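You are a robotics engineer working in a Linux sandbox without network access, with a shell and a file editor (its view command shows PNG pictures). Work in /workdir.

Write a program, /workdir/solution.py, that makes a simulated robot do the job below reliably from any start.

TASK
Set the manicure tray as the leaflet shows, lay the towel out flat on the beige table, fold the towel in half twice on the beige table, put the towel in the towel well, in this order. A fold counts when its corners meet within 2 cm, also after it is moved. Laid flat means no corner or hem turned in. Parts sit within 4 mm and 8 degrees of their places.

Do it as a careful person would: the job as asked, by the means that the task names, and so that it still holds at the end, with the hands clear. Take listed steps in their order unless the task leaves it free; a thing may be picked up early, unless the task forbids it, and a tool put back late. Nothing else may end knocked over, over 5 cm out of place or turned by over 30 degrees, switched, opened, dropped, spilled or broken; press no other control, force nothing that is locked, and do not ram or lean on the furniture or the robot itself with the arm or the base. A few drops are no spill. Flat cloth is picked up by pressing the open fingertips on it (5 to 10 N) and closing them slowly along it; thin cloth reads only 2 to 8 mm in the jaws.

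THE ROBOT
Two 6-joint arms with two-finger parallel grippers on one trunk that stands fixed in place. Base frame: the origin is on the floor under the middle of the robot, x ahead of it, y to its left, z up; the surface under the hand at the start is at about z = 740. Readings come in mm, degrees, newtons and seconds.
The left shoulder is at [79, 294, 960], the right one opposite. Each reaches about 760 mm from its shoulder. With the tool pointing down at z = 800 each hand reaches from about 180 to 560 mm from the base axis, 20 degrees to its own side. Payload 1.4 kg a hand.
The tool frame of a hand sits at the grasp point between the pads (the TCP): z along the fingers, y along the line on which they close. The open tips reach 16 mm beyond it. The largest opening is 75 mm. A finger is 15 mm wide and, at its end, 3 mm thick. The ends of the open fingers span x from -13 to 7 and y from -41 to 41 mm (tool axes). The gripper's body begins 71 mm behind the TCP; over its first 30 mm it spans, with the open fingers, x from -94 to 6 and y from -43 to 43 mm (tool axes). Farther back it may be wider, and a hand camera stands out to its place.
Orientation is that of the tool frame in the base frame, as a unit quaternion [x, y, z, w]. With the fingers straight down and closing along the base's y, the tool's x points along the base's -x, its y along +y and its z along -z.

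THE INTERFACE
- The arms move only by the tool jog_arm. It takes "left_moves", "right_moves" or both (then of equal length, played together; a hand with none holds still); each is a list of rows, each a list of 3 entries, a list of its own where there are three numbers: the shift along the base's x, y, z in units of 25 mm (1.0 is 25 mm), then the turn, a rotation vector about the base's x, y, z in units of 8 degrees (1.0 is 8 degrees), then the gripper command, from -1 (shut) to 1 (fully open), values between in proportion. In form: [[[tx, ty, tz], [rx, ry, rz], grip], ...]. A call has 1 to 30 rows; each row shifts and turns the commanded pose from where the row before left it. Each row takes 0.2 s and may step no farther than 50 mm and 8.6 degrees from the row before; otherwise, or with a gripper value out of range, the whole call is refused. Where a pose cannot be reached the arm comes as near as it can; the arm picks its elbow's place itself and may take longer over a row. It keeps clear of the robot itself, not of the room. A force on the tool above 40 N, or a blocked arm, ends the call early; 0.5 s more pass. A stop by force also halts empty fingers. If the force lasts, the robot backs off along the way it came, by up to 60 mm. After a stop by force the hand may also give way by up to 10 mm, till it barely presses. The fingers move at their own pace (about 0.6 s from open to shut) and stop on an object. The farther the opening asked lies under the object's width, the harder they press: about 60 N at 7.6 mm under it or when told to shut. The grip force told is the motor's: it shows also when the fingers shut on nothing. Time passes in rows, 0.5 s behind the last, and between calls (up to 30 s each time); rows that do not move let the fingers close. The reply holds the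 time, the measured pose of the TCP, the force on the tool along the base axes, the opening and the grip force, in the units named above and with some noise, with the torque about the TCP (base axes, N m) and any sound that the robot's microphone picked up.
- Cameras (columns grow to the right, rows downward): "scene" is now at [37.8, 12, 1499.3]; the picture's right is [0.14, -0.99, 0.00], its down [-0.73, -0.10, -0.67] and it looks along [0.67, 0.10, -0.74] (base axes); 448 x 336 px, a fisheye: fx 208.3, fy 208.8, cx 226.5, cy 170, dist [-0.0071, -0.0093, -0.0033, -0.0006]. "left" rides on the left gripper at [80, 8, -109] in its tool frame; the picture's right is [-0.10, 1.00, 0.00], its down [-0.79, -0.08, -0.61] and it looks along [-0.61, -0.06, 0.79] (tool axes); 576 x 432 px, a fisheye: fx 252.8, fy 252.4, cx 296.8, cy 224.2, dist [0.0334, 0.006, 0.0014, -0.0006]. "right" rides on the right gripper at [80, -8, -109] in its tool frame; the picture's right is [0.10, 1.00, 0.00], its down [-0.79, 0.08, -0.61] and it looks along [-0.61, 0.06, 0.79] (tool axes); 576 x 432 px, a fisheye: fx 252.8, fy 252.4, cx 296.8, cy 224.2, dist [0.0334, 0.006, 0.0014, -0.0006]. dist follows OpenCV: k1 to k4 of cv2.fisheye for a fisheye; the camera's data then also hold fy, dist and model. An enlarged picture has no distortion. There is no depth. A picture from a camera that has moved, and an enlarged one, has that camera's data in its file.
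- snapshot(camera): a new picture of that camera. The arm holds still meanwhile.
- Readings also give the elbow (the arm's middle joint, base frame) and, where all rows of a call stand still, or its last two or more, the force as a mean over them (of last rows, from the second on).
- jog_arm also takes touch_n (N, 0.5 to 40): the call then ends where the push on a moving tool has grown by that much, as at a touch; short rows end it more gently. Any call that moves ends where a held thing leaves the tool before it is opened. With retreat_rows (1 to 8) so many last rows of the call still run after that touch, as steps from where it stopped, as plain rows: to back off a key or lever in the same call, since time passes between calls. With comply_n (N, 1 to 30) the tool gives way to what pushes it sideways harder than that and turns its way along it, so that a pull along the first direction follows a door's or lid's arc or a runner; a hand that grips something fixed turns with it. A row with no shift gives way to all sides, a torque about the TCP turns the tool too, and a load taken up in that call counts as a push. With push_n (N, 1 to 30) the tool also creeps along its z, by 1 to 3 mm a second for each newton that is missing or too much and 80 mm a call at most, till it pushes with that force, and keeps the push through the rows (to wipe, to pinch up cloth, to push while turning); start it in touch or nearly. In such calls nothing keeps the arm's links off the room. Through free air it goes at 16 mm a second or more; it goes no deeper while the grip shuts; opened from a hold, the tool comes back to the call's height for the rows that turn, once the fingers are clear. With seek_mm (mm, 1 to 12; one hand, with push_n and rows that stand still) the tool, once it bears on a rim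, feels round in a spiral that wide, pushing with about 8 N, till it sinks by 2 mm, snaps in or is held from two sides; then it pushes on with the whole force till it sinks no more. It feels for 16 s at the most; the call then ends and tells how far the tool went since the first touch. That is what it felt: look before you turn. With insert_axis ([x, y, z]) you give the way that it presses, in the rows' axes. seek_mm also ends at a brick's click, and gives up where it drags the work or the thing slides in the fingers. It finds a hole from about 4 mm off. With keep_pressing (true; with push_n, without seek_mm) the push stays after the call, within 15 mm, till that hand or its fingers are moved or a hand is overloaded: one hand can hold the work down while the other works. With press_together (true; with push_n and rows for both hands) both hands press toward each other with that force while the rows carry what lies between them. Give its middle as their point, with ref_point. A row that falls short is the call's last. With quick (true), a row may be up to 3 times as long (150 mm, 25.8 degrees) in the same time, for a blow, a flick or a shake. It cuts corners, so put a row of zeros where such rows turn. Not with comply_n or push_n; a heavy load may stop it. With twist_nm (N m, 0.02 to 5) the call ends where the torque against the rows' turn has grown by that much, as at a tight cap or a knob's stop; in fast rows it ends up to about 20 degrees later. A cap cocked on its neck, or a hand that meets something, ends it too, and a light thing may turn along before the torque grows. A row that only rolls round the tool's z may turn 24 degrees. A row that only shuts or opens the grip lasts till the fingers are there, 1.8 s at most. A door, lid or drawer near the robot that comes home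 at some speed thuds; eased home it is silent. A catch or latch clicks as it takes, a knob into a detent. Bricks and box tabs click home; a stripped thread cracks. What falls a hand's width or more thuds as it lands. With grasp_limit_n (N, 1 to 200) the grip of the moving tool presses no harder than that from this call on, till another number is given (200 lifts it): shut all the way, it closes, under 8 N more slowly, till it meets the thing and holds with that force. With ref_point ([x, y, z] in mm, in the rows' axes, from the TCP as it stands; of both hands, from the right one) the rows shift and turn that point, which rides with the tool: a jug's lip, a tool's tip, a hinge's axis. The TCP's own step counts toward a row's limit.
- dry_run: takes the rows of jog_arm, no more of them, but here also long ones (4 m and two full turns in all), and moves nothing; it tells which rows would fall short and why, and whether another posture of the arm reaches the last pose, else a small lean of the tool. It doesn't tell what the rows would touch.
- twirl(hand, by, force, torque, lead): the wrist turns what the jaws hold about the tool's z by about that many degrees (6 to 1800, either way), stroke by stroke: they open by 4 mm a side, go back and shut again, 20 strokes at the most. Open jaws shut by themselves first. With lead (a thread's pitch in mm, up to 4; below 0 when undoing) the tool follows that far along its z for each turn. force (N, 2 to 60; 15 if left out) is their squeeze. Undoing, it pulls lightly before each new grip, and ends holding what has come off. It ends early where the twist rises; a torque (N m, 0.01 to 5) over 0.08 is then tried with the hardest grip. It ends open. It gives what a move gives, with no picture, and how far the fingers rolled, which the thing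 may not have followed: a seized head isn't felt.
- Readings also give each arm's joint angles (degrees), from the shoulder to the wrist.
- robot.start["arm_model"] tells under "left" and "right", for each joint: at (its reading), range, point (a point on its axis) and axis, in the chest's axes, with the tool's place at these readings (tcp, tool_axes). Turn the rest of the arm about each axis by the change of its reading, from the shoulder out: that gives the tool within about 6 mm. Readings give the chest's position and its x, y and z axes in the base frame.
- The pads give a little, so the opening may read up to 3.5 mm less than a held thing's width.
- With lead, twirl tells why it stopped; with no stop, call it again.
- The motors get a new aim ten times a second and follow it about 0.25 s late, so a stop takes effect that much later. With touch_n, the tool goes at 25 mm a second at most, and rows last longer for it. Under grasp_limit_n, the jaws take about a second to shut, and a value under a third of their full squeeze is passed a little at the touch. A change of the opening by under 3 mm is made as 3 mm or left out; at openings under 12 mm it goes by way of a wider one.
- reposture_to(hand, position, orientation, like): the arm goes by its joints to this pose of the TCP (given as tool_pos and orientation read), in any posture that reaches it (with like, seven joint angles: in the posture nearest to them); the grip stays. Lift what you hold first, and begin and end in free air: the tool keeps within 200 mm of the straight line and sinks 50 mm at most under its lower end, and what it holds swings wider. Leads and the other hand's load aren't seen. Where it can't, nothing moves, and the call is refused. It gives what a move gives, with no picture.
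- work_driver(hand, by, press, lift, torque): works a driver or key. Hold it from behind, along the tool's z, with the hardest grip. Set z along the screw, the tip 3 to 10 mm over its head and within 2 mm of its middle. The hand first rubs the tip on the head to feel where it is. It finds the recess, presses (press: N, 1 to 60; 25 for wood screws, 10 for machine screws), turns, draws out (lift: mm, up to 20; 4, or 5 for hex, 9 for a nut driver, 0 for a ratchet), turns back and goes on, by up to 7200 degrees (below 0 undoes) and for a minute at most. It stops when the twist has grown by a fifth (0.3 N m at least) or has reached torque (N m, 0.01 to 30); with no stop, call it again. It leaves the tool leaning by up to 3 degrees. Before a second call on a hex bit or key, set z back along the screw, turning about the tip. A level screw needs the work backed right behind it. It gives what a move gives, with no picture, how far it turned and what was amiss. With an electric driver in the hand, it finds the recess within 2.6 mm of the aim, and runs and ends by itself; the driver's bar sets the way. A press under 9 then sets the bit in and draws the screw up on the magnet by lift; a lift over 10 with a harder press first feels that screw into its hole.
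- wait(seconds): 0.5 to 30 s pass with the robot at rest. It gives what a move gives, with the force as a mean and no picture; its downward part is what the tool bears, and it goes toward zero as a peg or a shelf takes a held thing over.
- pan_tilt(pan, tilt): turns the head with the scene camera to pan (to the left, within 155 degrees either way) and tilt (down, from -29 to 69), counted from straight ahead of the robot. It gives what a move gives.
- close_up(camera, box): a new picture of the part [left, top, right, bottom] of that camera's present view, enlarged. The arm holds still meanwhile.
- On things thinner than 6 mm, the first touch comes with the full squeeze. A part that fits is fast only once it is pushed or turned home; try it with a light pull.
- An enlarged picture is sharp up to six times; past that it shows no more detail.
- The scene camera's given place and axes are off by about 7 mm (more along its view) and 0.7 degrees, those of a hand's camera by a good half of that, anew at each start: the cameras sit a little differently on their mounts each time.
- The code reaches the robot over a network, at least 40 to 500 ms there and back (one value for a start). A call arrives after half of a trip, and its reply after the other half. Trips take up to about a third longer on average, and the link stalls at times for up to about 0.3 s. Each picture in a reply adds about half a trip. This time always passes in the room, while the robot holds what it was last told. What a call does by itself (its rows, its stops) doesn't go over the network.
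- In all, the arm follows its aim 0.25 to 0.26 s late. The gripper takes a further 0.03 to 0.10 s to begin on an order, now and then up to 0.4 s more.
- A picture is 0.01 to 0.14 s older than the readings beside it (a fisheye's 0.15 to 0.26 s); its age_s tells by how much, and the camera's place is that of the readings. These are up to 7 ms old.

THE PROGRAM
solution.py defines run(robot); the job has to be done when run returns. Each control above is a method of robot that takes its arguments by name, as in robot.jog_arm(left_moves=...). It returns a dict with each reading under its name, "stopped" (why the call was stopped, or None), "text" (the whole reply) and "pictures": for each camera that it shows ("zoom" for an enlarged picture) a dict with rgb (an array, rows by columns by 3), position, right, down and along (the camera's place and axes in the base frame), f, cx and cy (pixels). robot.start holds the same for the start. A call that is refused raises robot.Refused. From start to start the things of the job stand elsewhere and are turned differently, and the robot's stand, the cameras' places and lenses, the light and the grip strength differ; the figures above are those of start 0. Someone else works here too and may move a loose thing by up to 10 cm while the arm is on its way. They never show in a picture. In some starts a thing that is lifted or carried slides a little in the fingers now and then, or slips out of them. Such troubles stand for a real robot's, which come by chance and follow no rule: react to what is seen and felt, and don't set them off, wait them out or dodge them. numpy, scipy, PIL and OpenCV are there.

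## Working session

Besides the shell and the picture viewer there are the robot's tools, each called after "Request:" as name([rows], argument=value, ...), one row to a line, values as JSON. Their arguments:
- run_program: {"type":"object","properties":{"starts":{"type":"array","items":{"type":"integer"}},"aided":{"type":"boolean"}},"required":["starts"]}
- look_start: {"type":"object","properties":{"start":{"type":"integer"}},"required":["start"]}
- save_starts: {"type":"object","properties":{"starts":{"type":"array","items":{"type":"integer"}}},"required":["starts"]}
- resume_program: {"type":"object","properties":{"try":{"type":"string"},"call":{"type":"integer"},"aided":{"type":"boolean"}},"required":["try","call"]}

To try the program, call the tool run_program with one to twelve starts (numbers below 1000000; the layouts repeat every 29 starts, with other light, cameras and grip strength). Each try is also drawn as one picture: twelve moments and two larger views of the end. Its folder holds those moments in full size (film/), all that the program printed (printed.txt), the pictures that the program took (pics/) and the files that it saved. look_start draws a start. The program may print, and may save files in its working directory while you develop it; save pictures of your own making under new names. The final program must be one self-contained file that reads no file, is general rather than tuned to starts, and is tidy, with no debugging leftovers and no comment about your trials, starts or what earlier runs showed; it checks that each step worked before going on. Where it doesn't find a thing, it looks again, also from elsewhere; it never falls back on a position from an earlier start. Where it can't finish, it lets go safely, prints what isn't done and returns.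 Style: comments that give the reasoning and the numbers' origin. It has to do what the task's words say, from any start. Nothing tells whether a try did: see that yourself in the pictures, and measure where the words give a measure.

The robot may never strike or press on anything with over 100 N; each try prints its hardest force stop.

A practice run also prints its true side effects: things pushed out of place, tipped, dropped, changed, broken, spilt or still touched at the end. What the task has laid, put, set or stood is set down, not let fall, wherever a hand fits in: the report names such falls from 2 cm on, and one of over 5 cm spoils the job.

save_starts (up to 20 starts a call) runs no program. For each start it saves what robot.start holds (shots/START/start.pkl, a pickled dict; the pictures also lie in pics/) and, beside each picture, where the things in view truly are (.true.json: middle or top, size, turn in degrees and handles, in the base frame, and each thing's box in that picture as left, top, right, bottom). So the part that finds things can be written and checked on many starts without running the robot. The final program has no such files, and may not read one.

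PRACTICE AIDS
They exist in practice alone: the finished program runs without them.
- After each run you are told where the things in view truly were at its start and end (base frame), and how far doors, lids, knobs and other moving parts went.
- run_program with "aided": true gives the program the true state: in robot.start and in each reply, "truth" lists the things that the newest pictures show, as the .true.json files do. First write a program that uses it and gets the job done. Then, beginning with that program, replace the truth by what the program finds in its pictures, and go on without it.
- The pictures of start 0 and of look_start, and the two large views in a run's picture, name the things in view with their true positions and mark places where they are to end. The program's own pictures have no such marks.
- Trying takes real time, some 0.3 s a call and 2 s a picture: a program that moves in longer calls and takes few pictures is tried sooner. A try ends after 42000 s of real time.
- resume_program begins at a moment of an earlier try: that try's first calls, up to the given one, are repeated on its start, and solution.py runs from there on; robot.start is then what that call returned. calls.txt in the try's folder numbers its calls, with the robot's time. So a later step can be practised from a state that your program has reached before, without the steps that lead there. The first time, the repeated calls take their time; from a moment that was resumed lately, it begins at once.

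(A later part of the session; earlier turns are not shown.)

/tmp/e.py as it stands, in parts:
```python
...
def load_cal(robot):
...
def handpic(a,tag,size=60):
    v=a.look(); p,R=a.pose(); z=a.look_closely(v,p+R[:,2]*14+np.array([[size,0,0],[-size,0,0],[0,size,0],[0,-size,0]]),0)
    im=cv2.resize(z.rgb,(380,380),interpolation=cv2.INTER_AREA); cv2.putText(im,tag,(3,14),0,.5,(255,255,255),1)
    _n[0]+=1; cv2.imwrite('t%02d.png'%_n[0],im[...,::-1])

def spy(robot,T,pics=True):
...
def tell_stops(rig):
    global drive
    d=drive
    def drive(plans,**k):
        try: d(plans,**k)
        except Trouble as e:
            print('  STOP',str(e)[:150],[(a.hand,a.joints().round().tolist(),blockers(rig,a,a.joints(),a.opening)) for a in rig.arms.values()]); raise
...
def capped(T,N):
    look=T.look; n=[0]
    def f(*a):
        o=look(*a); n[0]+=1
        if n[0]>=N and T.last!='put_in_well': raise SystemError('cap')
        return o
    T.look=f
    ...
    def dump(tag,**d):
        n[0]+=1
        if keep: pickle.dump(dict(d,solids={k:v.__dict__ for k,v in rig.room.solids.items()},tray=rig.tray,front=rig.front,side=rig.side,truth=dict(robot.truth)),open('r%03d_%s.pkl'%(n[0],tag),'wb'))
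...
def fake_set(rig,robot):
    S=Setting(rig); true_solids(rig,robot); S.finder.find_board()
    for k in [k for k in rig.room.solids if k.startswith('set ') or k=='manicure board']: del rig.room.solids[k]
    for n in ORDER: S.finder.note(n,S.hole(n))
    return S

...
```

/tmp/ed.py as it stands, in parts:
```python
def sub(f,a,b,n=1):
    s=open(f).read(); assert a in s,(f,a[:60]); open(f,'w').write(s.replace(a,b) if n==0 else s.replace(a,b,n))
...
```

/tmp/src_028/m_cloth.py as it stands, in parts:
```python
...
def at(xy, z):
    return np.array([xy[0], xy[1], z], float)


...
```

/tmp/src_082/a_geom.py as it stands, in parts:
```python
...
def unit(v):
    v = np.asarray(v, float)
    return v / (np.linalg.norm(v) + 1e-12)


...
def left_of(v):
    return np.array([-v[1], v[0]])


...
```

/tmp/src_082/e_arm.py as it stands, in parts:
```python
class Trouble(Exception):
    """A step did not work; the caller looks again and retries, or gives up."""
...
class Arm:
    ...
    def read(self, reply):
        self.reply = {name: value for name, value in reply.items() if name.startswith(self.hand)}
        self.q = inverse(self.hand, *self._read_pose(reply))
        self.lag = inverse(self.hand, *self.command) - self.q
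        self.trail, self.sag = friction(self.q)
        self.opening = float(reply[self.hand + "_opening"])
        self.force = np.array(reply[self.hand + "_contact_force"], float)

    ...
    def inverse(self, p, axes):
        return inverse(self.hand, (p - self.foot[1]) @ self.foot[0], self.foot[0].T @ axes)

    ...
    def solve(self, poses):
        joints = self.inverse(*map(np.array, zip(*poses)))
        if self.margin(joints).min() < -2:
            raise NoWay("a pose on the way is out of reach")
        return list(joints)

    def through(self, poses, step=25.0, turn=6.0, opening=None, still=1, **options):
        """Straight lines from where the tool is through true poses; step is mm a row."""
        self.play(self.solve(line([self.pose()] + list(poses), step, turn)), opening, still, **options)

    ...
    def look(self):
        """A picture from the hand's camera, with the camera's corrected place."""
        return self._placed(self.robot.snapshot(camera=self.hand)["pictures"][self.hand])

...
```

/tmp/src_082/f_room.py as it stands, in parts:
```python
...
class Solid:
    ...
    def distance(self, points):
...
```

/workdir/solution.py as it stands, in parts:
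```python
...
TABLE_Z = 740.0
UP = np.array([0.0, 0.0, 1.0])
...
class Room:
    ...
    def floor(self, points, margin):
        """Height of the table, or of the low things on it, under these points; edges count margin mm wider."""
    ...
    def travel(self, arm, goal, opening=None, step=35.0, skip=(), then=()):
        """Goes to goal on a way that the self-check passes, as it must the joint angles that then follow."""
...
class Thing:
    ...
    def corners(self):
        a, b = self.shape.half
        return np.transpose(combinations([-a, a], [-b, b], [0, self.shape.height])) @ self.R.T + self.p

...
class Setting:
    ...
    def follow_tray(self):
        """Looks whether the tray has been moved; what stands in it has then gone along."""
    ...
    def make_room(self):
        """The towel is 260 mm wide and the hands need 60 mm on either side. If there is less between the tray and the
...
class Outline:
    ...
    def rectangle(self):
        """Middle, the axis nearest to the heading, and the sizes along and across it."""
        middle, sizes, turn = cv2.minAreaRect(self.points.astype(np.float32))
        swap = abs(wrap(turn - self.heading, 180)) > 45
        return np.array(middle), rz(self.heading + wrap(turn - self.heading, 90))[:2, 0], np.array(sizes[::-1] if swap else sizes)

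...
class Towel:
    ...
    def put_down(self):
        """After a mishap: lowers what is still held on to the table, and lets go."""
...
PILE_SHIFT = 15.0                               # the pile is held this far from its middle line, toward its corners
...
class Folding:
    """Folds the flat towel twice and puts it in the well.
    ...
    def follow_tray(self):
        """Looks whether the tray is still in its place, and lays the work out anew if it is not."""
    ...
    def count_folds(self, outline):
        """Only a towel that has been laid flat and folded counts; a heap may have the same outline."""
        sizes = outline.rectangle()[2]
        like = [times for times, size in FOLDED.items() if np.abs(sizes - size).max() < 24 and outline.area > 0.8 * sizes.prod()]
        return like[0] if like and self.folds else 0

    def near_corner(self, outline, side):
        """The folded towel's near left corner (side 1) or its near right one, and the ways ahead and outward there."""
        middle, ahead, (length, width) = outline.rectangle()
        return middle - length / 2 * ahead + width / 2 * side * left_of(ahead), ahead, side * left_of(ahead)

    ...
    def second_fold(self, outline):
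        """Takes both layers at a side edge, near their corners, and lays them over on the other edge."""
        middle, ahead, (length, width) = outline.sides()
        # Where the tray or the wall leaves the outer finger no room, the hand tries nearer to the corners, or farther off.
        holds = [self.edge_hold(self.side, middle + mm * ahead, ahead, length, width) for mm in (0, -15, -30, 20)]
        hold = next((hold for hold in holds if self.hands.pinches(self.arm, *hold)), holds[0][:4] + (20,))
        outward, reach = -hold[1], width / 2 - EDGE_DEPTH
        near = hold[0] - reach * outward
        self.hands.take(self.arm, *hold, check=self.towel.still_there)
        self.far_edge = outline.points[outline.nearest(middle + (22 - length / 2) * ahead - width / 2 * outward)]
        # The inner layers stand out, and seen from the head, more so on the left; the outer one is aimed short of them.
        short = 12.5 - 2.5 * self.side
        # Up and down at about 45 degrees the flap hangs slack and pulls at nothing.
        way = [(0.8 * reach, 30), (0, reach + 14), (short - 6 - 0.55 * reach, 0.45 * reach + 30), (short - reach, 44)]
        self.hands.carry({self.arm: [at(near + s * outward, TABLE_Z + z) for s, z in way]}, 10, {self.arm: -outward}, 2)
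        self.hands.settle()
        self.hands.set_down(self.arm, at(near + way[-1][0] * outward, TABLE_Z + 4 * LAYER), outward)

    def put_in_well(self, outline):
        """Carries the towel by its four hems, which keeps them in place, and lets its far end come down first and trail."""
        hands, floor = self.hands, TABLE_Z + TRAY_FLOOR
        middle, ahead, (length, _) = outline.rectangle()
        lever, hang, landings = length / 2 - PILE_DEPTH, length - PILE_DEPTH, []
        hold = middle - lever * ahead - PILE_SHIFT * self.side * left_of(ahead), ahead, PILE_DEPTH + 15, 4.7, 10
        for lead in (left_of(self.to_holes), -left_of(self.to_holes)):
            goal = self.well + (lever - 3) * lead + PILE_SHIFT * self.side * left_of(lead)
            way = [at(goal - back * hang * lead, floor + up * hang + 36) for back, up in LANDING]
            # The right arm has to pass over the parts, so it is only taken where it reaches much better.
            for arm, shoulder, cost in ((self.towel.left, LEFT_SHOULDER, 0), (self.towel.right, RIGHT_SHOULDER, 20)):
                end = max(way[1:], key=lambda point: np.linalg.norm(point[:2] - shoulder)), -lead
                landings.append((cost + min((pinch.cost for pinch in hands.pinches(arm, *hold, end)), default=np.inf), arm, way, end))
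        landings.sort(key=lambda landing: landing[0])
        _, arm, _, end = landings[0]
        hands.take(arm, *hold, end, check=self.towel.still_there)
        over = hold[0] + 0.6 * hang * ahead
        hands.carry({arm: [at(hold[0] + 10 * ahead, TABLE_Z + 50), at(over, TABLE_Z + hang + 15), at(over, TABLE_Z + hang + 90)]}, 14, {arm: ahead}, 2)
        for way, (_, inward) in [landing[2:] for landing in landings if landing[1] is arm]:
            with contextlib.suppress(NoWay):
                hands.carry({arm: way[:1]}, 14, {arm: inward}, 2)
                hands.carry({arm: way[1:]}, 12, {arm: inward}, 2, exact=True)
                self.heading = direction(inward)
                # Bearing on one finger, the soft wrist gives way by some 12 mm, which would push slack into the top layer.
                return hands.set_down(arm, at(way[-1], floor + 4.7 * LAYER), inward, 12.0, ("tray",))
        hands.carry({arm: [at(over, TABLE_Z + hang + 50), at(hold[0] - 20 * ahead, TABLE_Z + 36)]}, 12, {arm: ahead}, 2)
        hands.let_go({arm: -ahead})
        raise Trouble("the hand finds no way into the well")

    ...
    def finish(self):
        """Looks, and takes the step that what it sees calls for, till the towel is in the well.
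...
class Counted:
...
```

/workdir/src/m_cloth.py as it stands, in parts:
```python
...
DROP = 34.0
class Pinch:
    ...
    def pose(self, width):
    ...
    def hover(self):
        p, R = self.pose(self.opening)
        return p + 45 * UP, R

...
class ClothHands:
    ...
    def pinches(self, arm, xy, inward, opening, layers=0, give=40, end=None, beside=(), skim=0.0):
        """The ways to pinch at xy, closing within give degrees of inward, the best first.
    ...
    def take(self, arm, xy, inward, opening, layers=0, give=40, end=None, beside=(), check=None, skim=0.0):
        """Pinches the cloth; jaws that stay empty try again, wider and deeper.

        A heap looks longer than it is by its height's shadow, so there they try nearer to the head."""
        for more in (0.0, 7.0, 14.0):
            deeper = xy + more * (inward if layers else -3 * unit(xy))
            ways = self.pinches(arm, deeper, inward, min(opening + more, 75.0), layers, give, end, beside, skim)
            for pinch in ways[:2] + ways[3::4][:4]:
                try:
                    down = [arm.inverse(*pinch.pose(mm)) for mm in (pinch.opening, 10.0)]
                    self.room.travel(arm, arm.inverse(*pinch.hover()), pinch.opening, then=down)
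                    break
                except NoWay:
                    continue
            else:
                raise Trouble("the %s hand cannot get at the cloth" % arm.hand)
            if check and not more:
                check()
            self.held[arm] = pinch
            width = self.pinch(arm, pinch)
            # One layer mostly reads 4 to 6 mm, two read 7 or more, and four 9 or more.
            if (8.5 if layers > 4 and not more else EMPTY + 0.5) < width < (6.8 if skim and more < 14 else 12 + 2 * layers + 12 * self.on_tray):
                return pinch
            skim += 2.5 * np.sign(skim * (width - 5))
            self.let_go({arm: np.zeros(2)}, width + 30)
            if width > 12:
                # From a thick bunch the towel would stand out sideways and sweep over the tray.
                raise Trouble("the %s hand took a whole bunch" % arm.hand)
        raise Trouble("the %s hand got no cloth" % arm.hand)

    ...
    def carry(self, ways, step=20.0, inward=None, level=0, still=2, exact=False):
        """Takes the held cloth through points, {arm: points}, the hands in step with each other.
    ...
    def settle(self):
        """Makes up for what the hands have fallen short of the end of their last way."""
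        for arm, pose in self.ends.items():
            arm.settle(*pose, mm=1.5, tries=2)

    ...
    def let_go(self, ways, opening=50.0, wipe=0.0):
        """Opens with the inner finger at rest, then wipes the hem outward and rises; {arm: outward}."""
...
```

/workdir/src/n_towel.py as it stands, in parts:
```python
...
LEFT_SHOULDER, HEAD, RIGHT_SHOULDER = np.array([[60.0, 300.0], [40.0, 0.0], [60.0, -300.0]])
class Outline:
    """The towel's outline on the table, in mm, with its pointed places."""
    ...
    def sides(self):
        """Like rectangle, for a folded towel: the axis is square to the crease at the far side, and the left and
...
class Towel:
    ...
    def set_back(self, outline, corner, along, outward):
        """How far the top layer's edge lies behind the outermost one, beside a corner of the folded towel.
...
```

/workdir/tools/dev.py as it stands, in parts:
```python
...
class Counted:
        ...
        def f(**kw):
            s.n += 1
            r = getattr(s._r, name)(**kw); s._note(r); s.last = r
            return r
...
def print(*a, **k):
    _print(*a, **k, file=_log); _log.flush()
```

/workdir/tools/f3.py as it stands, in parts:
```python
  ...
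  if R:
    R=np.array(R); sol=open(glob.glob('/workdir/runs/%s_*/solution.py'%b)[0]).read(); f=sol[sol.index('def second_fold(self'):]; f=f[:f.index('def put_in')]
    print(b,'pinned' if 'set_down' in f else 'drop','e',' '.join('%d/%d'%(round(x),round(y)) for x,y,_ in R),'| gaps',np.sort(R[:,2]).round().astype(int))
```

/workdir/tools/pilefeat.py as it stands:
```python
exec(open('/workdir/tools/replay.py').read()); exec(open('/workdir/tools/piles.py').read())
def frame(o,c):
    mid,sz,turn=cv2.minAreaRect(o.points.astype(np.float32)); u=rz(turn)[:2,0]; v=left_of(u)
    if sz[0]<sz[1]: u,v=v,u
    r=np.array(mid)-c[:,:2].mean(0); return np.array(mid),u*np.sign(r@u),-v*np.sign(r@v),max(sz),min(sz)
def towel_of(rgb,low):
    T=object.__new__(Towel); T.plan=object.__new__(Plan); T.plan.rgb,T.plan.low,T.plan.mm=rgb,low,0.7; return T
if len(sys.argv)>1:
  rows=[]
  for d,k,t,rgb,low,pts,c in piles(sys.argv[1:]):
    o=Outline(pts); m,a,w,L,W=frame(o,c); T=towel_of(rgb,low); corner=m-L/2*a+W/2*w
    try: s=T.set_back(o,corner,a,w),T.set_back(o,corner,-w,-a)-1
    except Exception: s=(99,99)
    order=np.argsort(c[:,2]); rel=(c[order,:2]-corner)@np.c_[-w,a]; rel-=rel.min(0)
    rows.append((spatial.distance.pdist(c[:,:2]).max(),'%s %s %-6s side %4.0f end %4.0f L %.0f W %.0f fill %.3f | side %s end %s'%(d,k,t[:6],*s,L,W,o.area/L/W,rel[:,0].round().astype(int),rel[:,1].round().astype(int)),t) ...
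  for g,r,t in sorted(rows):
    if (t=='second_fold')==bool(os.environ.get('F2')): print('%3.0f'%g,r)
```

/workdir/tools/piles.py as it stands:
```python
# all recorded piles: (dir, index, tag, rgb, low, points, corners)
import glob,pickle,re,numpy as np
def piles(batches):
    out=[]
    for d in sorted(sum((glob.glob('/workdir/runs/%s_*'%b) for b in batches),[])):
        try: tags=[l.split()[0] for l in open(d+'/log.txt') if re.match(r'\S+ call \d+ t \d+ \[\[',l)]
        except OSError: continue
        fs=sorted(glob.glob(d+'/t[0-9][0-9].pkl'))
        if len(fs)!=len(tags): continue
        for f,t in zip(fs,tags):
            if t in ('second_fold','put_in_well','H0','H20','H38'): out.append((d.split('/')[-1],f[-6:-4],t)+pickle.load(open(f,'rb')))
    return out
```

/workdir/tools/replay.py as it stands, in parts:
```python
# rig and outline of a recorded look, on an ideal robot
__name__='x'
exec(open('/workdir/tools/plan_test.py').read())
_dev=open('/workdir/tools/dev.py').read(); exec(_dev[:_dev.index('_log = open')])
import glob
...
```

```bash
cd /workdir && cat tools/f2.py; python tools/f2.py 081 082 083 | cut -c1-200
```

```text
import sys
src=open('/workdir/tools/comp.py').read(); exec(src[:src.index('rows=[]')])
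wrap=lambda a,p=360:(a+p/2)%p-p/2
L=piles(sys.argv[1:]); out=[]
for p in L:
    if p[2]=='second_fold' and pdist(p[6][:,:2]).max()<65:
        m,s,a=cv2.minAreaRect(p[5].astype(np.float32)); a=np.radians(a+90*(s[1]>s[0])); ax=np.array([np.cos(a),np.sin(a)]); c=p[6]; r=comp(c,np.array(m),ax); side=1 if c[:,1].mean()<m[1] else -1
        log=open('/workdir/runs/%s/log.txt'%p[0]).read(); blocks=re.split(r'\n(?=\S+ call \d+ t \d+ \[\[)','\n'+log); k=int(p[1]); b=blocks[k-1]
        pin=re.findall(r'pinch left \[(.*?)\] L 2 op (\d+).*cost (\d+) yaw (\S+) tilt (\d+) -> ([\d.]+)\n  let \[\'. (.*?)\'\]',b)[-1]; j1=re.findall(r'judge fold 1 (\S+)',b); j2=re.findall(r'judge fold 2 (\S+)',blocks[k])
        q=pickle.load(open('/workdir/runs/%s/t%02d.pkl'%(p[0],k-1),'rb')); lo=c[:,2].argmin(); lt=re.findall(r"let \[.*?'\] (\[\[.*?\]\]) (\[\[.*\]\])",b)[-1]; cl=np.array(eval(lt[1])); mv=(cl[lo]-q[3][lo])[:2]*[1,side]; hand=np.array(eval(lt[0])[0]); p0=np.array(pin[0].split(),float); C0=q[3][lo^1,:2]; mv=np.r_[(cl[lo^1]-cl[lo])*[1,side,1],(cl[(lo+2)%4]-cl[lo])*[1,side,1],(q[3][(lo+2)%4]-q[3][lo^1])[:2]*[1,side],(p0-C0)*[1,-side]]
        e=r[4:].mean()-r[3]/2
        out.append((e,'%-12s %s side %+d e side %5.1f end %5.1f gap %2.0f judge %s %s | B moved %s | %s %s'%(p[0],p[1],side,e,r[1:3].mean()-r[0]/2,pdist(c[:,:2]).max(),*(j1 or '-'),*(j2 or '-'),mv.round(),' '.join(pin),'DROP'*('DROPPED' in b))))
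for _,l in sorted(out): print(re.sub(' +',' ',l))Traceback (most recent call last):
  File "/workdir/tools/f2.py", line 9, in <module>
    pin=re.findall(r'pinch left \[(.*?)\] L 2 op (\d+).*cost (\d+) yaw (\S+) tilt (\d+) -> ([\d.]+)\n  let \[\'. (.*?)\'\]',b)[-1]; j1=re.findall(r'judge fold 1 (\S+)',b); j2=re.findall(r'judge fold 2 (\S+)',blocks[k])
        ~~~~~~~~~~~~~~~~~~~~~~~~~~~~~~~~~~~~~~~~~~~~~~~~~~~~~~~~~~~~~~~~~~~~~~~~~~~~~~~~~~~~~~~~~~~~~~~~~~~~~~~~~~~~~~~~~~~~~~^^^^
IndexError: list index out of range
```

```bash
cd /workdir && cat > tools/f4.py <<'E'
import sys; A=sys.argv[1:]; sys.argv=sys.argv[:1]
exec(open('/workdir/tools/pilefeat.py').read())
out=[]; pdist=spatial.distance.pdist
for p in piles(A):
    c=p[6]
    if p[2]!='second_fold' or pdist(c[:,:2]).max()>65: continue
    log=open('/workdir/runs/%s/log.txt'%p[0]).read(); blocks=re.split(r'\n(?=\S+ call \d+ t \d+ \[\[)','\n'+log); k=int(p[1]); b=blocks[k-1]
    pin=re.findall(r'pinch left \[(.*?)\] L 2 op (\d+).*cost (\d+) yaw (\S+) tilt (\d+) -> ([\d.]+)\n  let \[\'. (.*?)\'\]',b)
    if not pin: continue
    pin=pin[-1]; q=pickle.load(open('/workdir/runs/%s/t%02d.pkl'%(p[0],k-1),'rb')); c0=q[3]; o=Outline(q[2]); m,a,(L,W)=o.sides(); side=1 if c[:,1].mean()<m[1] else -1; F=np.c_[-side*left_of(a),-a]
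    lt=re.findall(r"let \[.*?'\] (\[\[.*?\]\]) (\[\[.*\]\])",b)[-1]; cl=np.array(eval(lt[1])); hand=np.array(eval(lt[0])[0]); p0=np.array(pin[0].split(),float)
    B=c[:,2].argmin(); A_=3-B; C=B^1; D=(B+2)%4; f=lambda v:'%3.0f %3.0f'%tuple(v[:2]@F)
    flap=lambda x:(x[C]+x[D])[:2]/2; base=lambda x:(x[A_]+x[B])[:2]/2
    e=(flap(c)-base(c))@F; pre=(flap(c0)-p0)@F*[-1,1]; post=(flap(c)-hand)@F; plan=(hand-base(c0))@F+pre
    out.append((e[0],'%-11s %+d e %s gap %2.0f | plan %3.0f %3.0f base lift %s rel %s | flap %3.0f %3.0f (atlet %s) pre %3.0f %3.0f| yaw %s tilt %s w %s %s %s'%(p[0],side,f(flap(c)-base(c)),pdist(c[:,:2]).max(),*plan,f(base(cl)-base(c0)),f(base(c)-base(cl)),*(post-pre),f(flap(cl)-hand),*pre,*pin[3:],'DROP'*('DROPPED' in b)),np.r_[e,plan,(base(cl)-base(c0))@F,(base(c)-base(cl))@F,post-pre]))
for _,l,_ in sorted(out,key=lambda x:x[0]): print(l)
X=np.array([o[2] for o in out]); print(X.mean(0).round(1),X.std(0).round(1)); print(np.corrcoef(X.T)[:2].round(2))
E
python tools/f4.py 078 080 082 083
```

```text
078_start5  +1 e  -9   5 gap 23 | plan -26  11 base lift  -3   3 rel   0  -0 | flap  14  -2 (atlet  -6  64) pre  31  73| yaw -23 tilt 0 w 7.8 miss [-1, -2, 2] slant 1 yaw 0 
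083_start9  -1 e  -4   9 gap 17 | plan -19  11 base lift  -5   0 rel -10   0 | flap   0  -1 (atlet -13  62) pre  32  71| yaw 5 tilt 0 w 7.8 miss [1, -4, 0] slant 11 yaw 0 
078_start13 -1 e  -4   5 gap 14 | plan -20   9 base lift  -6   2 rel  -0   0 | flap  10  -2 (atlet -11  63) pre  32  71| yaw 5 tilt 0 w 8.0 miss [-1, -4, 0] slant 11 yaw 0 
083_start2  -1 e  -4   3 gap 13 | plan -16   6 base lift  -7   3 rel  -8  -1 | flap  -3  -1 (atlet -11  59) pre  34  68| yaw 4 tilt 0 w 8.1 miss [1, -2, 2] slant 0 yaw -1 
078_start2  -1 e  -3   1 gap 16 | plan -16   5 base lift  -8   2 rel   0   1 | flap   4  -1 (atlet  -8  60) pre  36  69| yaw 3 tilt 0 w 8.3 miss [-1, -1, 0] slant 1 yaw -0 
083_start18 -1 e  -3   2 gap 11 | plan -18   3 base lift  -9   3 rel -11   2 | flap  -6   3 (atlet -16  59) pre  35  67| yaw 3 tilt 0 w 7.7 miss [1, 0, 1] slant 1 yaw -0 
083_start23 +1 e  -3   2 gap 16 | plan -19   4 base lift  -6   1 rel  -7   2 | flap   3   1 (atlet  -8  52) pre  29  68| yaw 1 tilt 0 w 7.8 miss [0, -2, 1] slant 1 yaw 0 
083_start22 +1 e  -3   5 gap 11 | plan -16  10 base lift  -7   2 rel  -9   2 | flap  -2  -2 (atlet -16  54) pre  34  72| yaw -3 tilt 0 w 7.9 miss [-2, 0, -1] slant 0 yaw 0 
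080_start15 -1 e  -3   4 gap 15 | plan -13   5 base lift  -7   1 rel -10  -3 | flap  -6  -3 (atlet -13  62) pre  35  72| yaw -0 tilt 0 w 8.0 miss [-3, -1, 0] slant 0 yaw 0 
078_start18 -1 e  -2   2 gap 14 | plan  -9   8 base lift  -6   3 rel  -0   0 | flap   1  -3 (atlet -18  42) pre  40  55| yaw 6 tilt 0 w 8.8 miss [0, 0, 0] slant 1 yaw -0 
082_start18 -1 e  -2   4 gap 14 | plan -14   3 base lift  -8   2 rel   8  -7 | flap  13  -4 (atlet -13  59) pre  36  68| yaw 2 tilt 0 w 7.8 miss [0, 0, 0] slant 1 yaw -0 
078_start10 -1 e  -2  -1 gap 15 | plan -15   4 base lift  -8   2 rel  -0   1 | flap   5  -2 (atlet  -9  56) pre  37  65| yaw 2 tilt 10 w 8.5 miss [0, -1, 2] slant 0 yaw -0 
082_start23 +1 e  -1  -0 gap 17 | plan -19   4 base lift  -6   1 rel  -0   1 | flap  11  -2 (atlet  -9  54) pre  29  69| yaw 1 tilt 0 w 8.2 miss [0, -1, 2] slant 1 yaw 0 DROP
083_start10 -1 e  -1   2 gap 15 | plan -12   4 base lift  -7   2 rel  -3   1 | flap  -0   1 (atlet -10  62) pre  39  68| yaw 4 tilt 0 w 8.8 miss [0, 1, 2] slant 0 yaw 0 
080_start18 -1 e  -1   3 gap 14 | plan -18   7 base lift  -8   3 rel  -7   1 | flap   2   0 (atlet -16  59) pre  35  68| yaw 4 tilt 0 w 8.7 miss [0, 1, 0] slant 1 yaw -0 
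080_start1  -1 e  -1  -1 gap 14 | plan -17   4 base lift  -7   2 rel -12   2 | flap  -3  -1 (atlet -12  60) pre  33  67| yaw 4 tilt 0 w 7.5 miss [1, 1, 1] slant 1 yaw -0 
080_start7  -1 e  -1   0 gap  9 | plan -14   2 base lift  -6   2 rel  -0   1 | flap   7   1 (atlet -16  57) pre  37  66| yaw 3 tilt 0 w 7.4 miss [0, -3, 0] slant 11 yaw 0 DROP
080_start22 +1 e  -1   1 gap 11 | plan -18   8 base lift  -8   2 rel -12   4 | flap  -3  -1 (atlet -20  57) pre  34  74| yaw -0 tilt 0 w 7.3 miss [1, 2, 1] slant 0 yaw 0 
082_start15 -1 e  -1   1 gap 17 | plan -18   6 base lift  -6   0 rel   2  -1 | flap  13  -5 (atlet  -8  62) pre  32  67| yaw 5 tilt 0 w 8.0 miss [1, 0, 1] slant 0 yaw 0 
082_start9  -1 e  -1   1 gap 13 | plan -21   9 base lift  -8   2 rel  -1   0 | flap  12  -6 (atlet -19  59) pre  33  70| yaw 5 tilt 0 w 6.2 miss [2, -4, -1] slant 10 yaw 0 DROP
082_start27 +1 e  -1   2 gap 15 | plan -21  11 base lift  -9   6 rel  -0   1 | flap  11  -3 (atlet  -1  53) pre  35  72| yaw -7 tilt 10 w 8.0 miss [0, 0, 1] slant 0 yaw 0 DROP
082_start22 +1 e  -1  -2 gap  8 | plan -17   6 base lift  -6   1 rel  -2   3 | flap   8  -4 (atlet -19  53) pre  35  72| yaw -1 tilt 0 w 9.0 miss [1, 0, 1] slant 0 yaw 0 
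082_start20 +1 e  -1  -1 gap 10 | plan -16   8 base lift  -8   2 rel  -1   3 | flap   7  -5 (atlet -18  54) pre  36  71| yaw -2 tilt 0 w 8.8 miss [-1, 1, 1] slant 0 yaw -0 DROP
083_start16 -1 e  -0  -4 gap 17 | plan -11   7 base lift  -5   2 rel  -2   4 | flap   3  -5 (atlet  -8  61) pre  39  70| yaw 4 tilt 0 w 8.4 miss [-1, -1, 0] slant 0 yaw -0 
080_start23 +1 e   1  -2 gap 10 | plan -21   6 base lift  -6   1 rel -12   2 | flap   3  -5 (atlet -10  52) pre  31  71| yaw -0 tilt 0 w 7.7 miss [1, -1, 1] slant 1 yaw 0 
082_start10 -1 e   1  -4 gap 15 | plan -13   4 base lift  -8   3 rel   8   2 | flap  14  -3 (atlet  -9  61) pre  38  69| yaw 2 tilt 0 w 8.5 miss [1, -1, 2] slant 0 yaw -0 
078_start1  -1 e   1  -2 gap 11 | plan -14   3 base lift  -9   3 rel  -0   1 | flap   6  -1 (atlet -15  52) pre  36  66| yaw 5 tilt 0 w 7.3 miss [1, 1, 0] slant 0 yaw -0 
082_start1  -1 e   1  -0 gap 15 | plan -19   6 base lift  -8   2 rel  -2   3 | flap  11  -2 (atlet  -9  61) pre  33  70| yaw 3 tilt 0 w 7.7 miss [-2, 1, 0] slant 0 yaw -0 
078_start23 +1 e   1  -0 gap 11 | plan -20   6 base lift  -5   1 rel  -1   1 | flap  16  -3 (atlet  -8  52) pre  30  70| yaw -2 tilt 0 w 7.1 miss [-1, -1, 1] slant 1 yaw 0 
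078_start13 -1 e   2   0 gap 12 | plan -16   4 base lift -10   4 rel   0   0 | flap   7   1 (atlet -26  47) pre  36  67| yaw 5 tilt 0 w 6.5 miss [-1, -3, -1] slant 11 yaw 0 
080_start20 +1 e   2  -4 gap 12 | plan -12   2 base lift  -7   1 rel -13   3 | flap  -6  -1 (atlet -20  49) pre  38  68| yaw -4 tilt 0 w 8.2 miss [0, 1, 1] slant 0 yaw -0 
083_start20 +1 e   3  -1 gap 13 | plan -11   5 base lift  -6   1 rel  -7   4 | flap   0  -1 (atlet -24  46) pre  38  68| yaw -1 tilt 0 w 7.6 miss [-1, 1, 2] slant 0 yaw 0 
080_start10 -1 e   3 -10 gap 16 | plan -11  -2 base lift  -8   2 rel  -6   7 | flap  -0   0 (atlet -16  59) pre  40  67| yaw 1 tilt 0 w 8.5 miss [2, 1, 1] slant 1 yaw 0 
078_start9  -1 e   4  -5 gap 19 | plan -20   7 base lift  -7   2 rel   0   0 | flap  16 -10 (atlet  19  48) pre  32  71| yaw 3 tilt 0 w 5.5 miss [0, -3, 1] slant 11 yaw -0 
080_start25 -1 e   6   1 gap 19 | plan -16   3 base lift  -7   2 rel  -0   1 | flap  15   1 (atlet -19  51) pre  34  68| yaw 13 tilt 0 w 7.1 miss [-2, -3, -1] slant 11 yaw 0 DROP
083_start28 -1 e   6  -6 gap 19 | plan -11  -0 base lift  -8   2 rel  -5   1 | flap   4  -1 (atlet -12  60) pre  38  67| yaw 2 tilt 0 w 8.0 miss [1, -1, 0] slant 0 yaw 0 
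082_start2  -1 e   6 -12 gap 19 | plan -12   2 base lift  -9   2 rel   4   4 | flap  14  -7 (atlet -10  59) pre  38  70| yaw 1 tilt 0 w 7.8 miss [0, 1, 2] slant 1 yaw -0 
082_start28 -1 e   8  -7 gap 19 | plan -14   5 base lift  -8   3 rel  -1   5 | flap  12  -4 (atlet -10  63) pre  34  72| yaw -1 tilt 0 w 7.0 miss [-3, -1, -1] slant 1 yaw -0 
082_start16 -1 e   9 -16 gap 26 | plan -12   1 base lift  -7   2 rel   4   5 | flap  18  -9 (atlet -12  54) pre  38  66| yaw 1 tilt 0 w 7.6 miss [2, 0, 1] slant 1 yaw -0 
080_start27 -1 e   9  -5 gap 19 | plan -16   2 base lift -11   2 rel  -6   8 | flap   8   3 (atlet -15  57) pre  35  69| yaw 1 tilt 38 w 7.6 miss [-1, -4, -1] slant 2 yaw 7 
078_start27 -1 e   9  -5 gap 19 | plan -16   4 base lift -10   2 rel  -0   0 | flap  15  -7 (atlet -14  53) pre  35  68| yaw -8 tilt 30 w 7.2 miss [-2, -4, -2] slant 10 yaw 6 
078_start25 -1 e  15 -19 gap 33 | plan -14   3 base lift  -7   1 rel   0   0 | flap  21 -20 (atlet -17  47) pre  37  69| yaw -6 tilt 49 w 6.2 miss [-3, 0, -1] slant 6 yaw -3 
[  0.9  -1.3 -15.9   5.1  -7.3   2.   -3.    1.6   6.6  -2.8] [4.5 5.4 3.6 2.9 1.5 1.  5.2 2.4 7.1 4. ]
[[ 1.  -0.8  0.4 -0.6 -0.5 -0.   0.2  0.4  0.5 -0.5]
 [-0.8  1.  -0.5  0.6  0.3  0.  -0.2 -0.5 -0.4  0.6]]
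```

```bash
cd /workdir && cat > tools/preg.py <<'E'
import sys; A=sys.argv[1:]; sys.argv=sys.argv[:1]
exec(open('/workdir/tools/pilefeat.py').read())
P=pickle.load(open('/tmp/pset.pkl','rb')); rows=[]; pdist=spatial.distance.pdist
for d,k,t,rgb,low,pts,c in P:
    o=Outline(pts); m,a,w,L,W=frame(o,c); T=towel_of(rgb,low); corner=m-L/2*a+W/2*w
    try: s=T.set_back(o,corner,a,w),T.set_back(o,corner,-w,-a)-1
    except Exception: continue
    j=max(np.linalg.norm(np.maximum(s,0))-.5,200*(1-o.area/L/W)); size=max(abs(L-182),abs(W-142)); g=pdist(c[:,:2]).max()
    if size>14 or g>40: continue
    # frame along the second crease
    u,v=((pts-m)@np.c_[a,w]).T; cr=(v<-W/4)&(np.abs(u)<L/2-25); sl,ic=np.polyfit(u[cr],v[cr],1); a2=unit(a+sl*w); w2=unit(w-sl*a); org=m+ic*w
    u,v=((pts-org)@np.c_[a2,w2]).T; u0=np.median(u[(u<-40)&(np.abs(v-35)<15)]); u=u-u0
    f={}
    def side(x,sg):
        q=v[(np.abs(u-x)<8)&((v-70)*sg>20)]; return np.median(q) if len(q) else np.nan
    def end(x,sg):
        q=u[(np.abs(v-x)<8)&((u-87)*sg>30)]; return np.median(q) if len(q) else np.nan
    for x in (25,50,90,145): f['open%d'%x]=side(x,1); f['crease%d'%x]=side(x,-1)
    for x in (20,70,110): f['near%d'%x]=end(x,-1); f['far%d'%x]=end(x,1)
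    pv=(m-HEAD)@np.c_[a2,w2]/750
    f.update(ss=s[0],se=s[1],pa=pv[0],pw=pv[1],apa=abs(pv[0]),apw=abs(pv[1]),fill=200*(1-o.area/L/W),well=float(t=='put_in_well' or t[0]=='W'),diag=((v-u).max()-f['open25']+f['near110']))
    B=c[:,2].argmin(); rel=(c[[3-B,(B+2)%4,B^1],:2]-c[B,:2])@np.c_[w2,-a2]
    if np.isfinite(list(f.values())).all(): rows.append((d,t,f,rel,g,j))
pickle.dump(rows,open('/tmp/preg.pkl','wb')); print(len(rows))
E
python tools/preg.py; cat > tools/preg2.py <<'E'
import pickle,numpy as np
from scipy.spatial.distance import pdist
rows=pickle.load(open('/tmp/preg.pkl','rb')); names=list(rows[0][2]); X=np.array([list(r[2].values()) for r in rows]); Y=np.array([r[3].ravel() for r in rows]); g=np.array([r[4] for r in rows]); j=np.array([r[5] for r in rows])
ok=Y[:,0]>-8; X,Y,g,j=X[ok],Y[ok],g[ok],j[ok]; grp=np.array([hash(r[0][3:])%8 for r in rows])[ok]; well=X[:,names.index('well')]>0
Z=(X-X.mean(0))/X.std(0)
def cv(cols,y,lam=3):
    p=np.zeros_like(y)
    for k in range(8):
        A=Z[grp!=k][:,cols]; mu=y[grp!=k].mean(0); w=np.linalg.solve(A.T@A+lam*np.eye(len(cols)),A.T@(y[grp!=k]-mu)); p[grp==k]=Z[grp==k][:,cols]@w+mu
    return p
def auc(s,m): 
    a,b=s[m&(g>20)],s[m&(g<=20)]; return (a[:,None]>b).mean()
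T=['A s','A e','D s','D e','C s','C e']
p=cv(list(range(len(names))),Y); print('sd',Y.std(0).round(1),'res',(p-Y).std(0).round(1))
ge=np.array([pdist(np.vstack([[0,0],q.reshape(3,2)])).max() for q in p])
for m in (~well,well): print('auc old %.2f new %.2f both %.2f'%(auc(j,m),auc(ge,m),auc(ge+j,m)))
for t,y in list(zip(T,Y.T))+[('A-C s',Y[:,0]-Y[:,4]),('D-C s',Y[:,2]-Y[:,4]),('gap',g)]:
    cols=[]; o=[]
    for _ in range(6):
        k=min((k for k in range(len(names)) if k not in cols),key=lambda k:(cv(cols+[k],y)-y).std()); cols.append(k); o.append('%s %.1f'%(names[k],(cv(cols,y)-y).std()))
    print(t,'%.1f'%y.std(),o,np.linalg.lstsq(np.c_[X[:,cols],np.ones(len(y))],y,rcond=None)[0].round(2))
E
python tools/preg2.py
```

```text
351
sd [4.2 4.  6.3 6.6 7.  7.7] res [4.1 4.1 5.4 5.2 5.8 5.7]
auc old 0.84 new 0.86 both 0.87
auc old 0.72 new 0.75 both 0.77
A s 4.2 ['crease25 4.1', 'apa 4.1', 'diag 4.0', 'crease145 4.0', 'ss 4.0', 'fill 4.0'] [ 0.71 -6.28 -0.15  0.31 -0.17  0.2  10.29]
A e 4.0 ['diag 3.9', 'ss 3.8', 'apw 3.8', 'crease90 3.8', 'open145 3.8', 'far70 3.8'] [  0.34   0.11   1.47   0.73   0.06   0.03 -15.38]
D s 6.3 ['open25 5.3', 'well 5.0', 'ss 4.9', 'crease25 4.8', 'crease50 4.7', 'fill 4.7'] [   1.28    4.05   -0.4    -1.13    2.19    0.2  -168.29]
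D e 6.6 ['far110 5.6', 'diag 5.3', 'apa 5.1', 'se 4.9', 'open90 4.8', 'well 4.7'] [ -0.55   0.42  10.59  -0.31  -0.42  -2.73 157.62]
C s 7.0 ['ss 5.9', 'open25 5.5', 'pw 5.2', 'crease50 5.1', 'well 5.0', 'se 5.0'] [-1.1000e+00  1.0000e+00 -3.7300e+00  3.9600e+00  3.0000e+00  1.2000e-01
 -1.2899e+02]
C e 7.7 ['se 5.4', 'pa 5.3', 'apw 5.3', 'diag 5.2', 'open145 5.2', 'crease25 5.2'] [ -0.98   4.74  -7.77   0.18   0.24  -0.57 -26.9 ]
A-C s 6.6 ['ss 5.9', 'open50 5.7', 'pw 5.5', 'far20 5.4', 'crease25 5.3', 'near20 5.2'] [  0.83  -0.71   4.27  -0.36   1.29   1.16 161.65]
D-C s 6.0 ['ss 3.9', 'open50 3.7', 'crease90 3.6', 'near20 3.6', 'far20 3.6', 'far110 3.5'] [  0.71   0.34   0.93   0.72  -0.25   0.16 -28.33]
gap 5.4 ['ss 5.0', 'fill 4.7', 'well 4.6', 'apw 4.5', 'near110 4.4', 'open25 4.4'] [  0.24   0.42   3.15   5.06  -0.39   0.32 -38.36]
```

```bash
cd /workdir && grep -n "def tool_R" -A8 src/*.py | cut -d- -f3- ; grep -n "    def through" -A28 src/e_arm.py | cut -d- -f2-; grep -n "def travel" -A6 src/f_room.py; cat tools/dev.py | sed -n 1,200p | grep -n "class Counted" -A22; cat tools/plan_test.py | head -40
```

```text
src/a_geom.py:79:def tool_R(yaw=0.0, pitch=0.0, roll=0.0):
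    """Tool axes: fingers down, tipped outward by pitch and sideways by roll, then turned by yaw."""
    return rz(yaw) @ ry(np.negative(pitch)) @ rx(roll) @ DOWN_TOOL


# Link lengths and joint ranges are those of robot.start["arm_model"], moved to
# the posture in which the upper arm stands upright and the tool points down.
SIDE = {"left": 1.0, "right": -1.0}
UPPER_ARM = 264.0
215:    def through(self, poses, step=25.0, turn=6.0, opening=None, still=1, **options):
        """Straight lines from where the tool is through true poses; step is mm a row."""
        self.play(self.solve(line([self.pose()] + list(poses), step, turn)), opening, still, **options)

    def curve(self, corners, step=35.0, start=None):
        """Joint angles on straight lines in joint space, easing in and out."""
        joints, last = [], self.joints() if start is None else start
        for q in corners:
            mm, deg = pose_gap(forward(self.hand, last), forward(self.hand, q))
            n = int(1.3 * max(mm / step, deg / 7.0, np.abs(q - last).max() / 8.0)) + 1
            joints += [last + (q - last) * (k - 0.08 * math.sin(2 * math.pi * k)) for k in np.arange(1, n + 1) / n]
            last = q
        return joints

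    def swing(self, corners, opening=None, step=35.0):
        self.play(self.curve(corners, step), opening)

    def settle(self, p, R, mm=0.8, tries=5):
        """Brings the tool at rest to a true pose in free air, joint by joint."""
        want = self.solve([(p, R)])[0]
        for _ in range(tries):
            far, deg = pose_gap(self.pose(), (p, R))
            if far < mm and deg < 0.6 * mm:
                break
            miss = want - self.joints()
            # A joint that is already pulled the right way needs only the missing
            # angle; one that has to turn back must cross its dead band first.
            pull = (self.lag - self.sag) / self.trail
            there = np.abs(miss) < np.array([0.05, 0.05, 0.06, 0.12, 0.15, 0.25])
207:    def travel(self, arm, goal, opening=None, step=35.0, skip=(), then=()):
208-        """Goes to goal on a way that the self-check passes, as it must the joint angles that then follow."""
209-        for caution in (0.0, 12.0, 30.0):
210-            with self.careful(caution):
211-                corners = self.route(arm, goal, max(arm.opening, opening or 0.0), skip=skip)
212-            if allowed({arm: arm.curve(corners, step) + list(then)}):
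213-                return arm.swing(corners, opening, step)
6:class Counted:
7-    def __init__(s, robot, n=0):
8-        s._r = robot; s.n = n; s.start = robot.start; s.Refused = robot.Refused; s.truth = {}; s.t=0
9-        s._note(robot.start)
10-    def _note(s, r):
11-        for t in (r.get('truth') or []): s.truth[t['name']] = t
12-        s.t = r.get('time_s', s.t)
13-    def __getattr__(s, name):
14-        if name.startswith('_'): raise AttributeError(name)
15-        def f(**kw):
16-            s.n += 1
17-            r = getattr(s._r, name)(**kw); s._note(r); s.last = r
18-            return r
19-        return f
20-class _P(pickle.Pickler):
21-    def persistent_id(s, o): return 'robot' if isinstance(o, Counted) else None
22-    def reducer_override(s, o):
23-        if type(o).__module__ not in ('builtins', 'numpy') and not isinstance(o, type) and type(o).__name__ in globals() and hasattr(o, '__dict__'):
24-            return (str, ('',)) if False else NotImplemented
25-        return NotImplemented
26-def flat(o, memo):
27-    if isinstance(o, Counted): return ('@robot',)
28-    if id(o) in memo: return ('@ref', id(o))
import time
# planning only, on an ideal robot, for every layout: heap hem -> turn_over -> lay_toward
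import time,io,contextlib
src=open('/workdir/tools/mock.py').read(); exec(src[:src.index('os.makedirs')]); exec(open('/workdir/tools/devcloth.py').read())
class M2(Mock):
    def dry_run(s,**k): return dict(text='ok')
def fake(n):
    m=M2(n); m.truth=truth(n); rig=Rig(m); t=m.truth; tb=t['beige table']; rig.front=tb['top'][0]-412; rig.side=tb['top'][1]+915
    for a in rig.arms.values(): a.set_fix(np.zeros(29))
    rig.room.solids["wall"] = upright_box([-600, rig.side + 12, 0], [1500, rig.side + 500, 2500]); rig.room.solids["sill"] = upright_box([-600, rig.side - 38, 985], [rig.front + 200, rig.side + 500, 1035])
    tr=t['manicure tray']; rig.set_tray(np.r_[tr['centre'][:2],tr['yaw']])
    true_solids(rig,m)
    for k in [k for k in rig.room.solids if ' ' in k and not k.startswith('set') and k!='manicure board']: del rig.room.solids[k]
    for h,a in rig.arms.items(): m.pose[h]=a.command=forward(h,rig.rest_joints(h)); a.read(m.rep())
    rig.overview(); return m,rig
def poly(P):
    P=np.array(P,float); pts=np.vstack([a+(b-a)*np.arange(0,1,1/np.linalg.norm(b-a))[:,None] for a,b in zip(P,np.roll(P,-1,0))]); return Outline(pts)
if __name__=='__main__':
  o0,c0=pickle.load(open('/workdir/runs/026_start19/t01.pkl','rb'))[2:]
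  for n in map(int,sys.argv[1:]):
    m,rig=fake(n); T=Towel(rig); c=np.array(m.truth['towel']['own_corners'])[:,:2]
    R=rz(direction(c[0]-c[2])-direction(c0[0,:2]-c0[2,:2]))[:2,:2]; o=Outline((o0-c0[2,:2])@R.T+c[2]); t0=time.process_time(); msg=[]
    hems=hems_of(o); h=hems[0]; S=T.site
    for name,f in (('heap',lambda: T.turn_over(h) if T.room_for_right(h) else (msg.append('SHIFT'),T.shift(o,h))),('toward',lambda:T.lay_toward(hems_of(poly([S.at(0,0),S.at(332,0),S.at(332,260),S.at(0,260)]))[0] if 0 else min(hems_of(poly([S.at(0,0),S.at(332,0),S.at(332,260),S.at(0,260)]))[:2],key=lambda h:h.holds[0][0][0])))):
        try: f(); rig.rest_both()
        except Trouble as e:
            msg.append((name,str(e),[a.pose()[0].round().tolist() for a in rig.arms.values()])); m,rig=fake(n); T=Towel(rig)
    print(n,S.origin,'%.0f'%direction(S.ahead),'reach %.0f'%S.reach(738),'hem cost %.0f span %.0f'%(h.cost,h.span),[round(x.cost) for x in hems[1:3]],'cpu %.0f t %.0f'%(time.process_time()-t0,m.t),msg,flush=True)
```

```bash
cd /workdir && python - <<'E'
import sys; sys.path.insert(0,'/tmp')
from ed import *
sub('src/m_cloth.py',"(6.8 if skim and more < 14 else","(6.8 if skim and more < 14 else")
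E
cat > lib42.py <<'E'
def tap(H,arms,edge,way,gap,depth):
    opts=sorted(((p.cost+c,k,a,p) for a,c in arms for k,p in enumerate(H.pinches(a,edge-gap*way,way,10.,0,10))),key=lambda o:o[:2])
    for _,_,arm,pinch in opts[:2]+opts[3::4][:4]:
        p,R=pinch.pose(0); end=p+at((gap+depth)*way,0)
        try: H.room.travel(arm,arm.inverse(*pinch.hover()),0.,then=[arm.inverse(p,R),arm.inverse(end,R)]); break
        except NoWay: continue
    else: raise Trouble('no tap')
    arm.through([(p+28*UP,R)],step=12.); arm.settle(p+28*UP,R,mm=1.5,tries=2)
    arm.through([(p,R)],step=6.); z0=arm.pose()[0]-p; arm.through([(end,R)],step=3.); z1=arm.pose()[0]-end; A=np.c_[at(way,0),at(left_of(way),0),UP]; f=arm.force
    handpic(arm,'tap')
    back=arm.pose()[0]-at(8*way,0); arm.through([(back,R),(back+15*UP,R),(back+50*UP,R)],step=8.)
    return '%s pitch %d cost %.0f floor %d %s %s'%(arm.hand[0],pinch.pitch,pinch.cost,pinch.floor,(z0@A).round().astype(int).tolist(),(z1@A).round().astype(int).tolist())
def square(F,o,along=30,depth=16,end=False):
    corner,ahead,outward=F.near_corner(o,-F.side)
    if end: ahead,outward=-outward,-ahead
    u,v=((o.points-corner)@np.c_[ahead,outward]).T; edge=corner+along*ahead+v[np.abs(u-along)<8].max()*outward; H=F.hands
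    gap=next((g for g in (13,11,9,7,5,3) if not H.on_tray or H.room.floor(edge+g*outward,10.)<TABLE_Z+10),None)
    if gap is None: raise Trouble('no room')
    return 'gap %d '%gap+tap(H,[(F.towel.left,0),(F.towel.right,10)],edge,-outward,gap,depth)
def open_flap(F,o,back,skim):
    H=F.hands; corner,ahead,outward=F.near_corner(o,-F.side); L,W=o.rectangle()[2]; e=corner+(L-back)*ahead; a=F.arm
    ways=H.pinches(a,e-54*outward,-outward,68.,4,10,None,(),skim)
    if not ways: raise Trouble('no pinch')
    p=ways[0]; H.room.travel(a,a.inverse(*p.hover()),p.opening); H.held[a]=p; w=H.pinch(a,p)
    H.carry({a:[at(e-s*outward,TABLE_Z+z) for s,z in ((70,45),(135,108),(195,72),(238,DROP))]},12,{a:-outward},2); H.let_go({a:-outward})
    return 'w %.1f pitch %d'%(w,p.pitch)
def offsets(robot,F,o,B=None):
    c=corners(robot,F.rig); _,ahead,outward=F.near_corner(o,-F.side); r=((c[[3-B,(B+2)%4,B^1],:2]-c[B,:2])@np.c_[outward,-ahead])
    return 'e %5.1f %5.1f side %s end %s gap %.0f %s'%(*(r[1:].mean(0)-r[0]/2),r[:,0].round().astype(int).tolist(),r[:,1].round().astype(int).tolist(),spatial.distance.pdist(c[:,:2]).max(),o.rectangle()[2].round().astype(int).tolist())
_choose3=Folding.choose
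def _choose4(F,*a):
    r=_choose3(F,*a)
    if F.folds==1: raise KeyError
    return r
Folding.choose=_choose4
def series(robot,F,steps):
    T=F.towel; o=T.look(); c=corners(robot,F.rig); k=np.argsort(c[:,1]*F.side)[:2]; B=k[c[k,2].argmin()]
    for name,f in steps:
        try: note=f(o)
        except Trouble as e: note='TROUBLE %s'%str(e)[:80]; T.put_down()
        T.last=name; o=T.look(); on=F.hands.on_tray=bool(F.rig.room.floor(o.middle,0.)>TABLE_Z); o.heading=F.heading*on
        print('VAR %-6s'%name,offsets(robot,F,o,B),note or '','t %d'%robot.t)
        if F.count_folds(o)!=(1 if name[0]=='O' else 2): break
def trial(robot,steps):
    robot=Counted(robot); rig=load_cal(robot); tell_stops(rig); S=fake_set(rig,robot)
    try:
        S.make_room(); F=Folding(S); T=F.towel; F.follow_tray(); spy(robot,T,False); F.is_true=lambda o: True; look=T.look; capped(T,7); print('side',F.side)
        try: F.finish()
        except KeyError: T.look=look; series(robot,F,steps(F,int(robot.start['left_tool_pos'][0]*10)))
    except (Trouble,SystemError) as e: print('TROUBLE',e)
    except Exception:
        import traceback; print('EXC',traceback.format_exc()[-900:])
E
cat > exp42.py <<'E'
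OVER=6.; WELL_OFF=7.
def run(robot):
    def steps(F,k):
        f2=('F2',F.second_fold); sq=('SQ',lambda o:square(F,o)); op=[('O40',lambda o:open_flap(F,o,40,20.)),('O90',lambda o:open_flap(F,o,90,17.))]
        return [f2,sq]+([op[k//2%2],f2,sq,op[1-k//2%2],f2] if k%2 else [])+[('WELL',F.put_in_well),('WSQ',lambda o:square(F,o,depth=12))]
    trial(robot,steps)
E
cat > e42.sh <<'E'
cd /workdir; cat lib42.py ${1:-exp42.py} > /tmp/x.py; ./b.sh /tmp/x.py; python - <<'P'
import sys; sys.path.insert(0,'/tmp')
from ed import *
sub('solution.py','short = 12.5 - 2.5 * self.side','short = 12.5 - 2.5 * self.side - OVER')
sub('solution.py','lead + PILE_SHIFT * self.side * left_of(lead)','lead + (PILE_SHIFT - WELL_OFF) * self.side * left_of(lead)')
P
E
chmod +x e42.sh; ./e42.sh; python - <<'E'
exec(open('/tmp/cals.py').read())
import glob,pickle
d={int(f.split('start')[1].split('/')[0]):int(pickle.load(open(f,'rb'))[0][0]*10)%4 for f in sorted(glob.glob('/workdir/runs/*/cal.pkl'))}
print(sorted(d.items()))
E
grep -n "def play" -A12 src/e_arm.py; grep -n "def grip_for" -A4 src/*.py
```

```text
[(0, 3), (1, 0), (2, 3), (3, 0), (4, 2), (5, 2), (6, 0), (7, 1), (8, 0), (9, 0), (10, 1), (11, 1), (12, 1), (13, 3), (14, 2), (15, 1), (16, 3), (17, 0), (18, 2), (19, 0), (20, 3), (21, 3), (22, 1), (23, 1), (24, 1), (25, 0), (26, 1), (27, 1), (28, 0), (228, 1), (230, 0), (231, 2), (234, 1)]
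204:    def play(self, joints, opening=None, still=1, **options):
205-        commands = self.commands(joints)
206-        commands += commands[-1:] * still
207-        drive({self: (commands, [self.grip if opening is None else grip_for(opening)] * len(commands))}, **options)
208-
209-    def solve(self, poses):
210-        joints = self.inverse(*map(np.array, zip(*poses)))
211-        if self.margin(joints).min() < -2:
212-            raise NoWay("a pose on the way is out of reach")
213-        return list(joints)
214-
215-    def through(self, poses, step=25.0, turn=6.0, opening=None, still=1, **options):
216-        """Straight lines from where the tool is through true poses; step is mm a row."""
src/e_arm.py:31:def grip_for(opening):
src/e_arm.py-32-    return float(np.clip(opening / 37.5 - 1, -1, 1))
src/e_arm.py-33-
src/e_arm.py-34-
src/e_arm.py-35-def friction(q):
```

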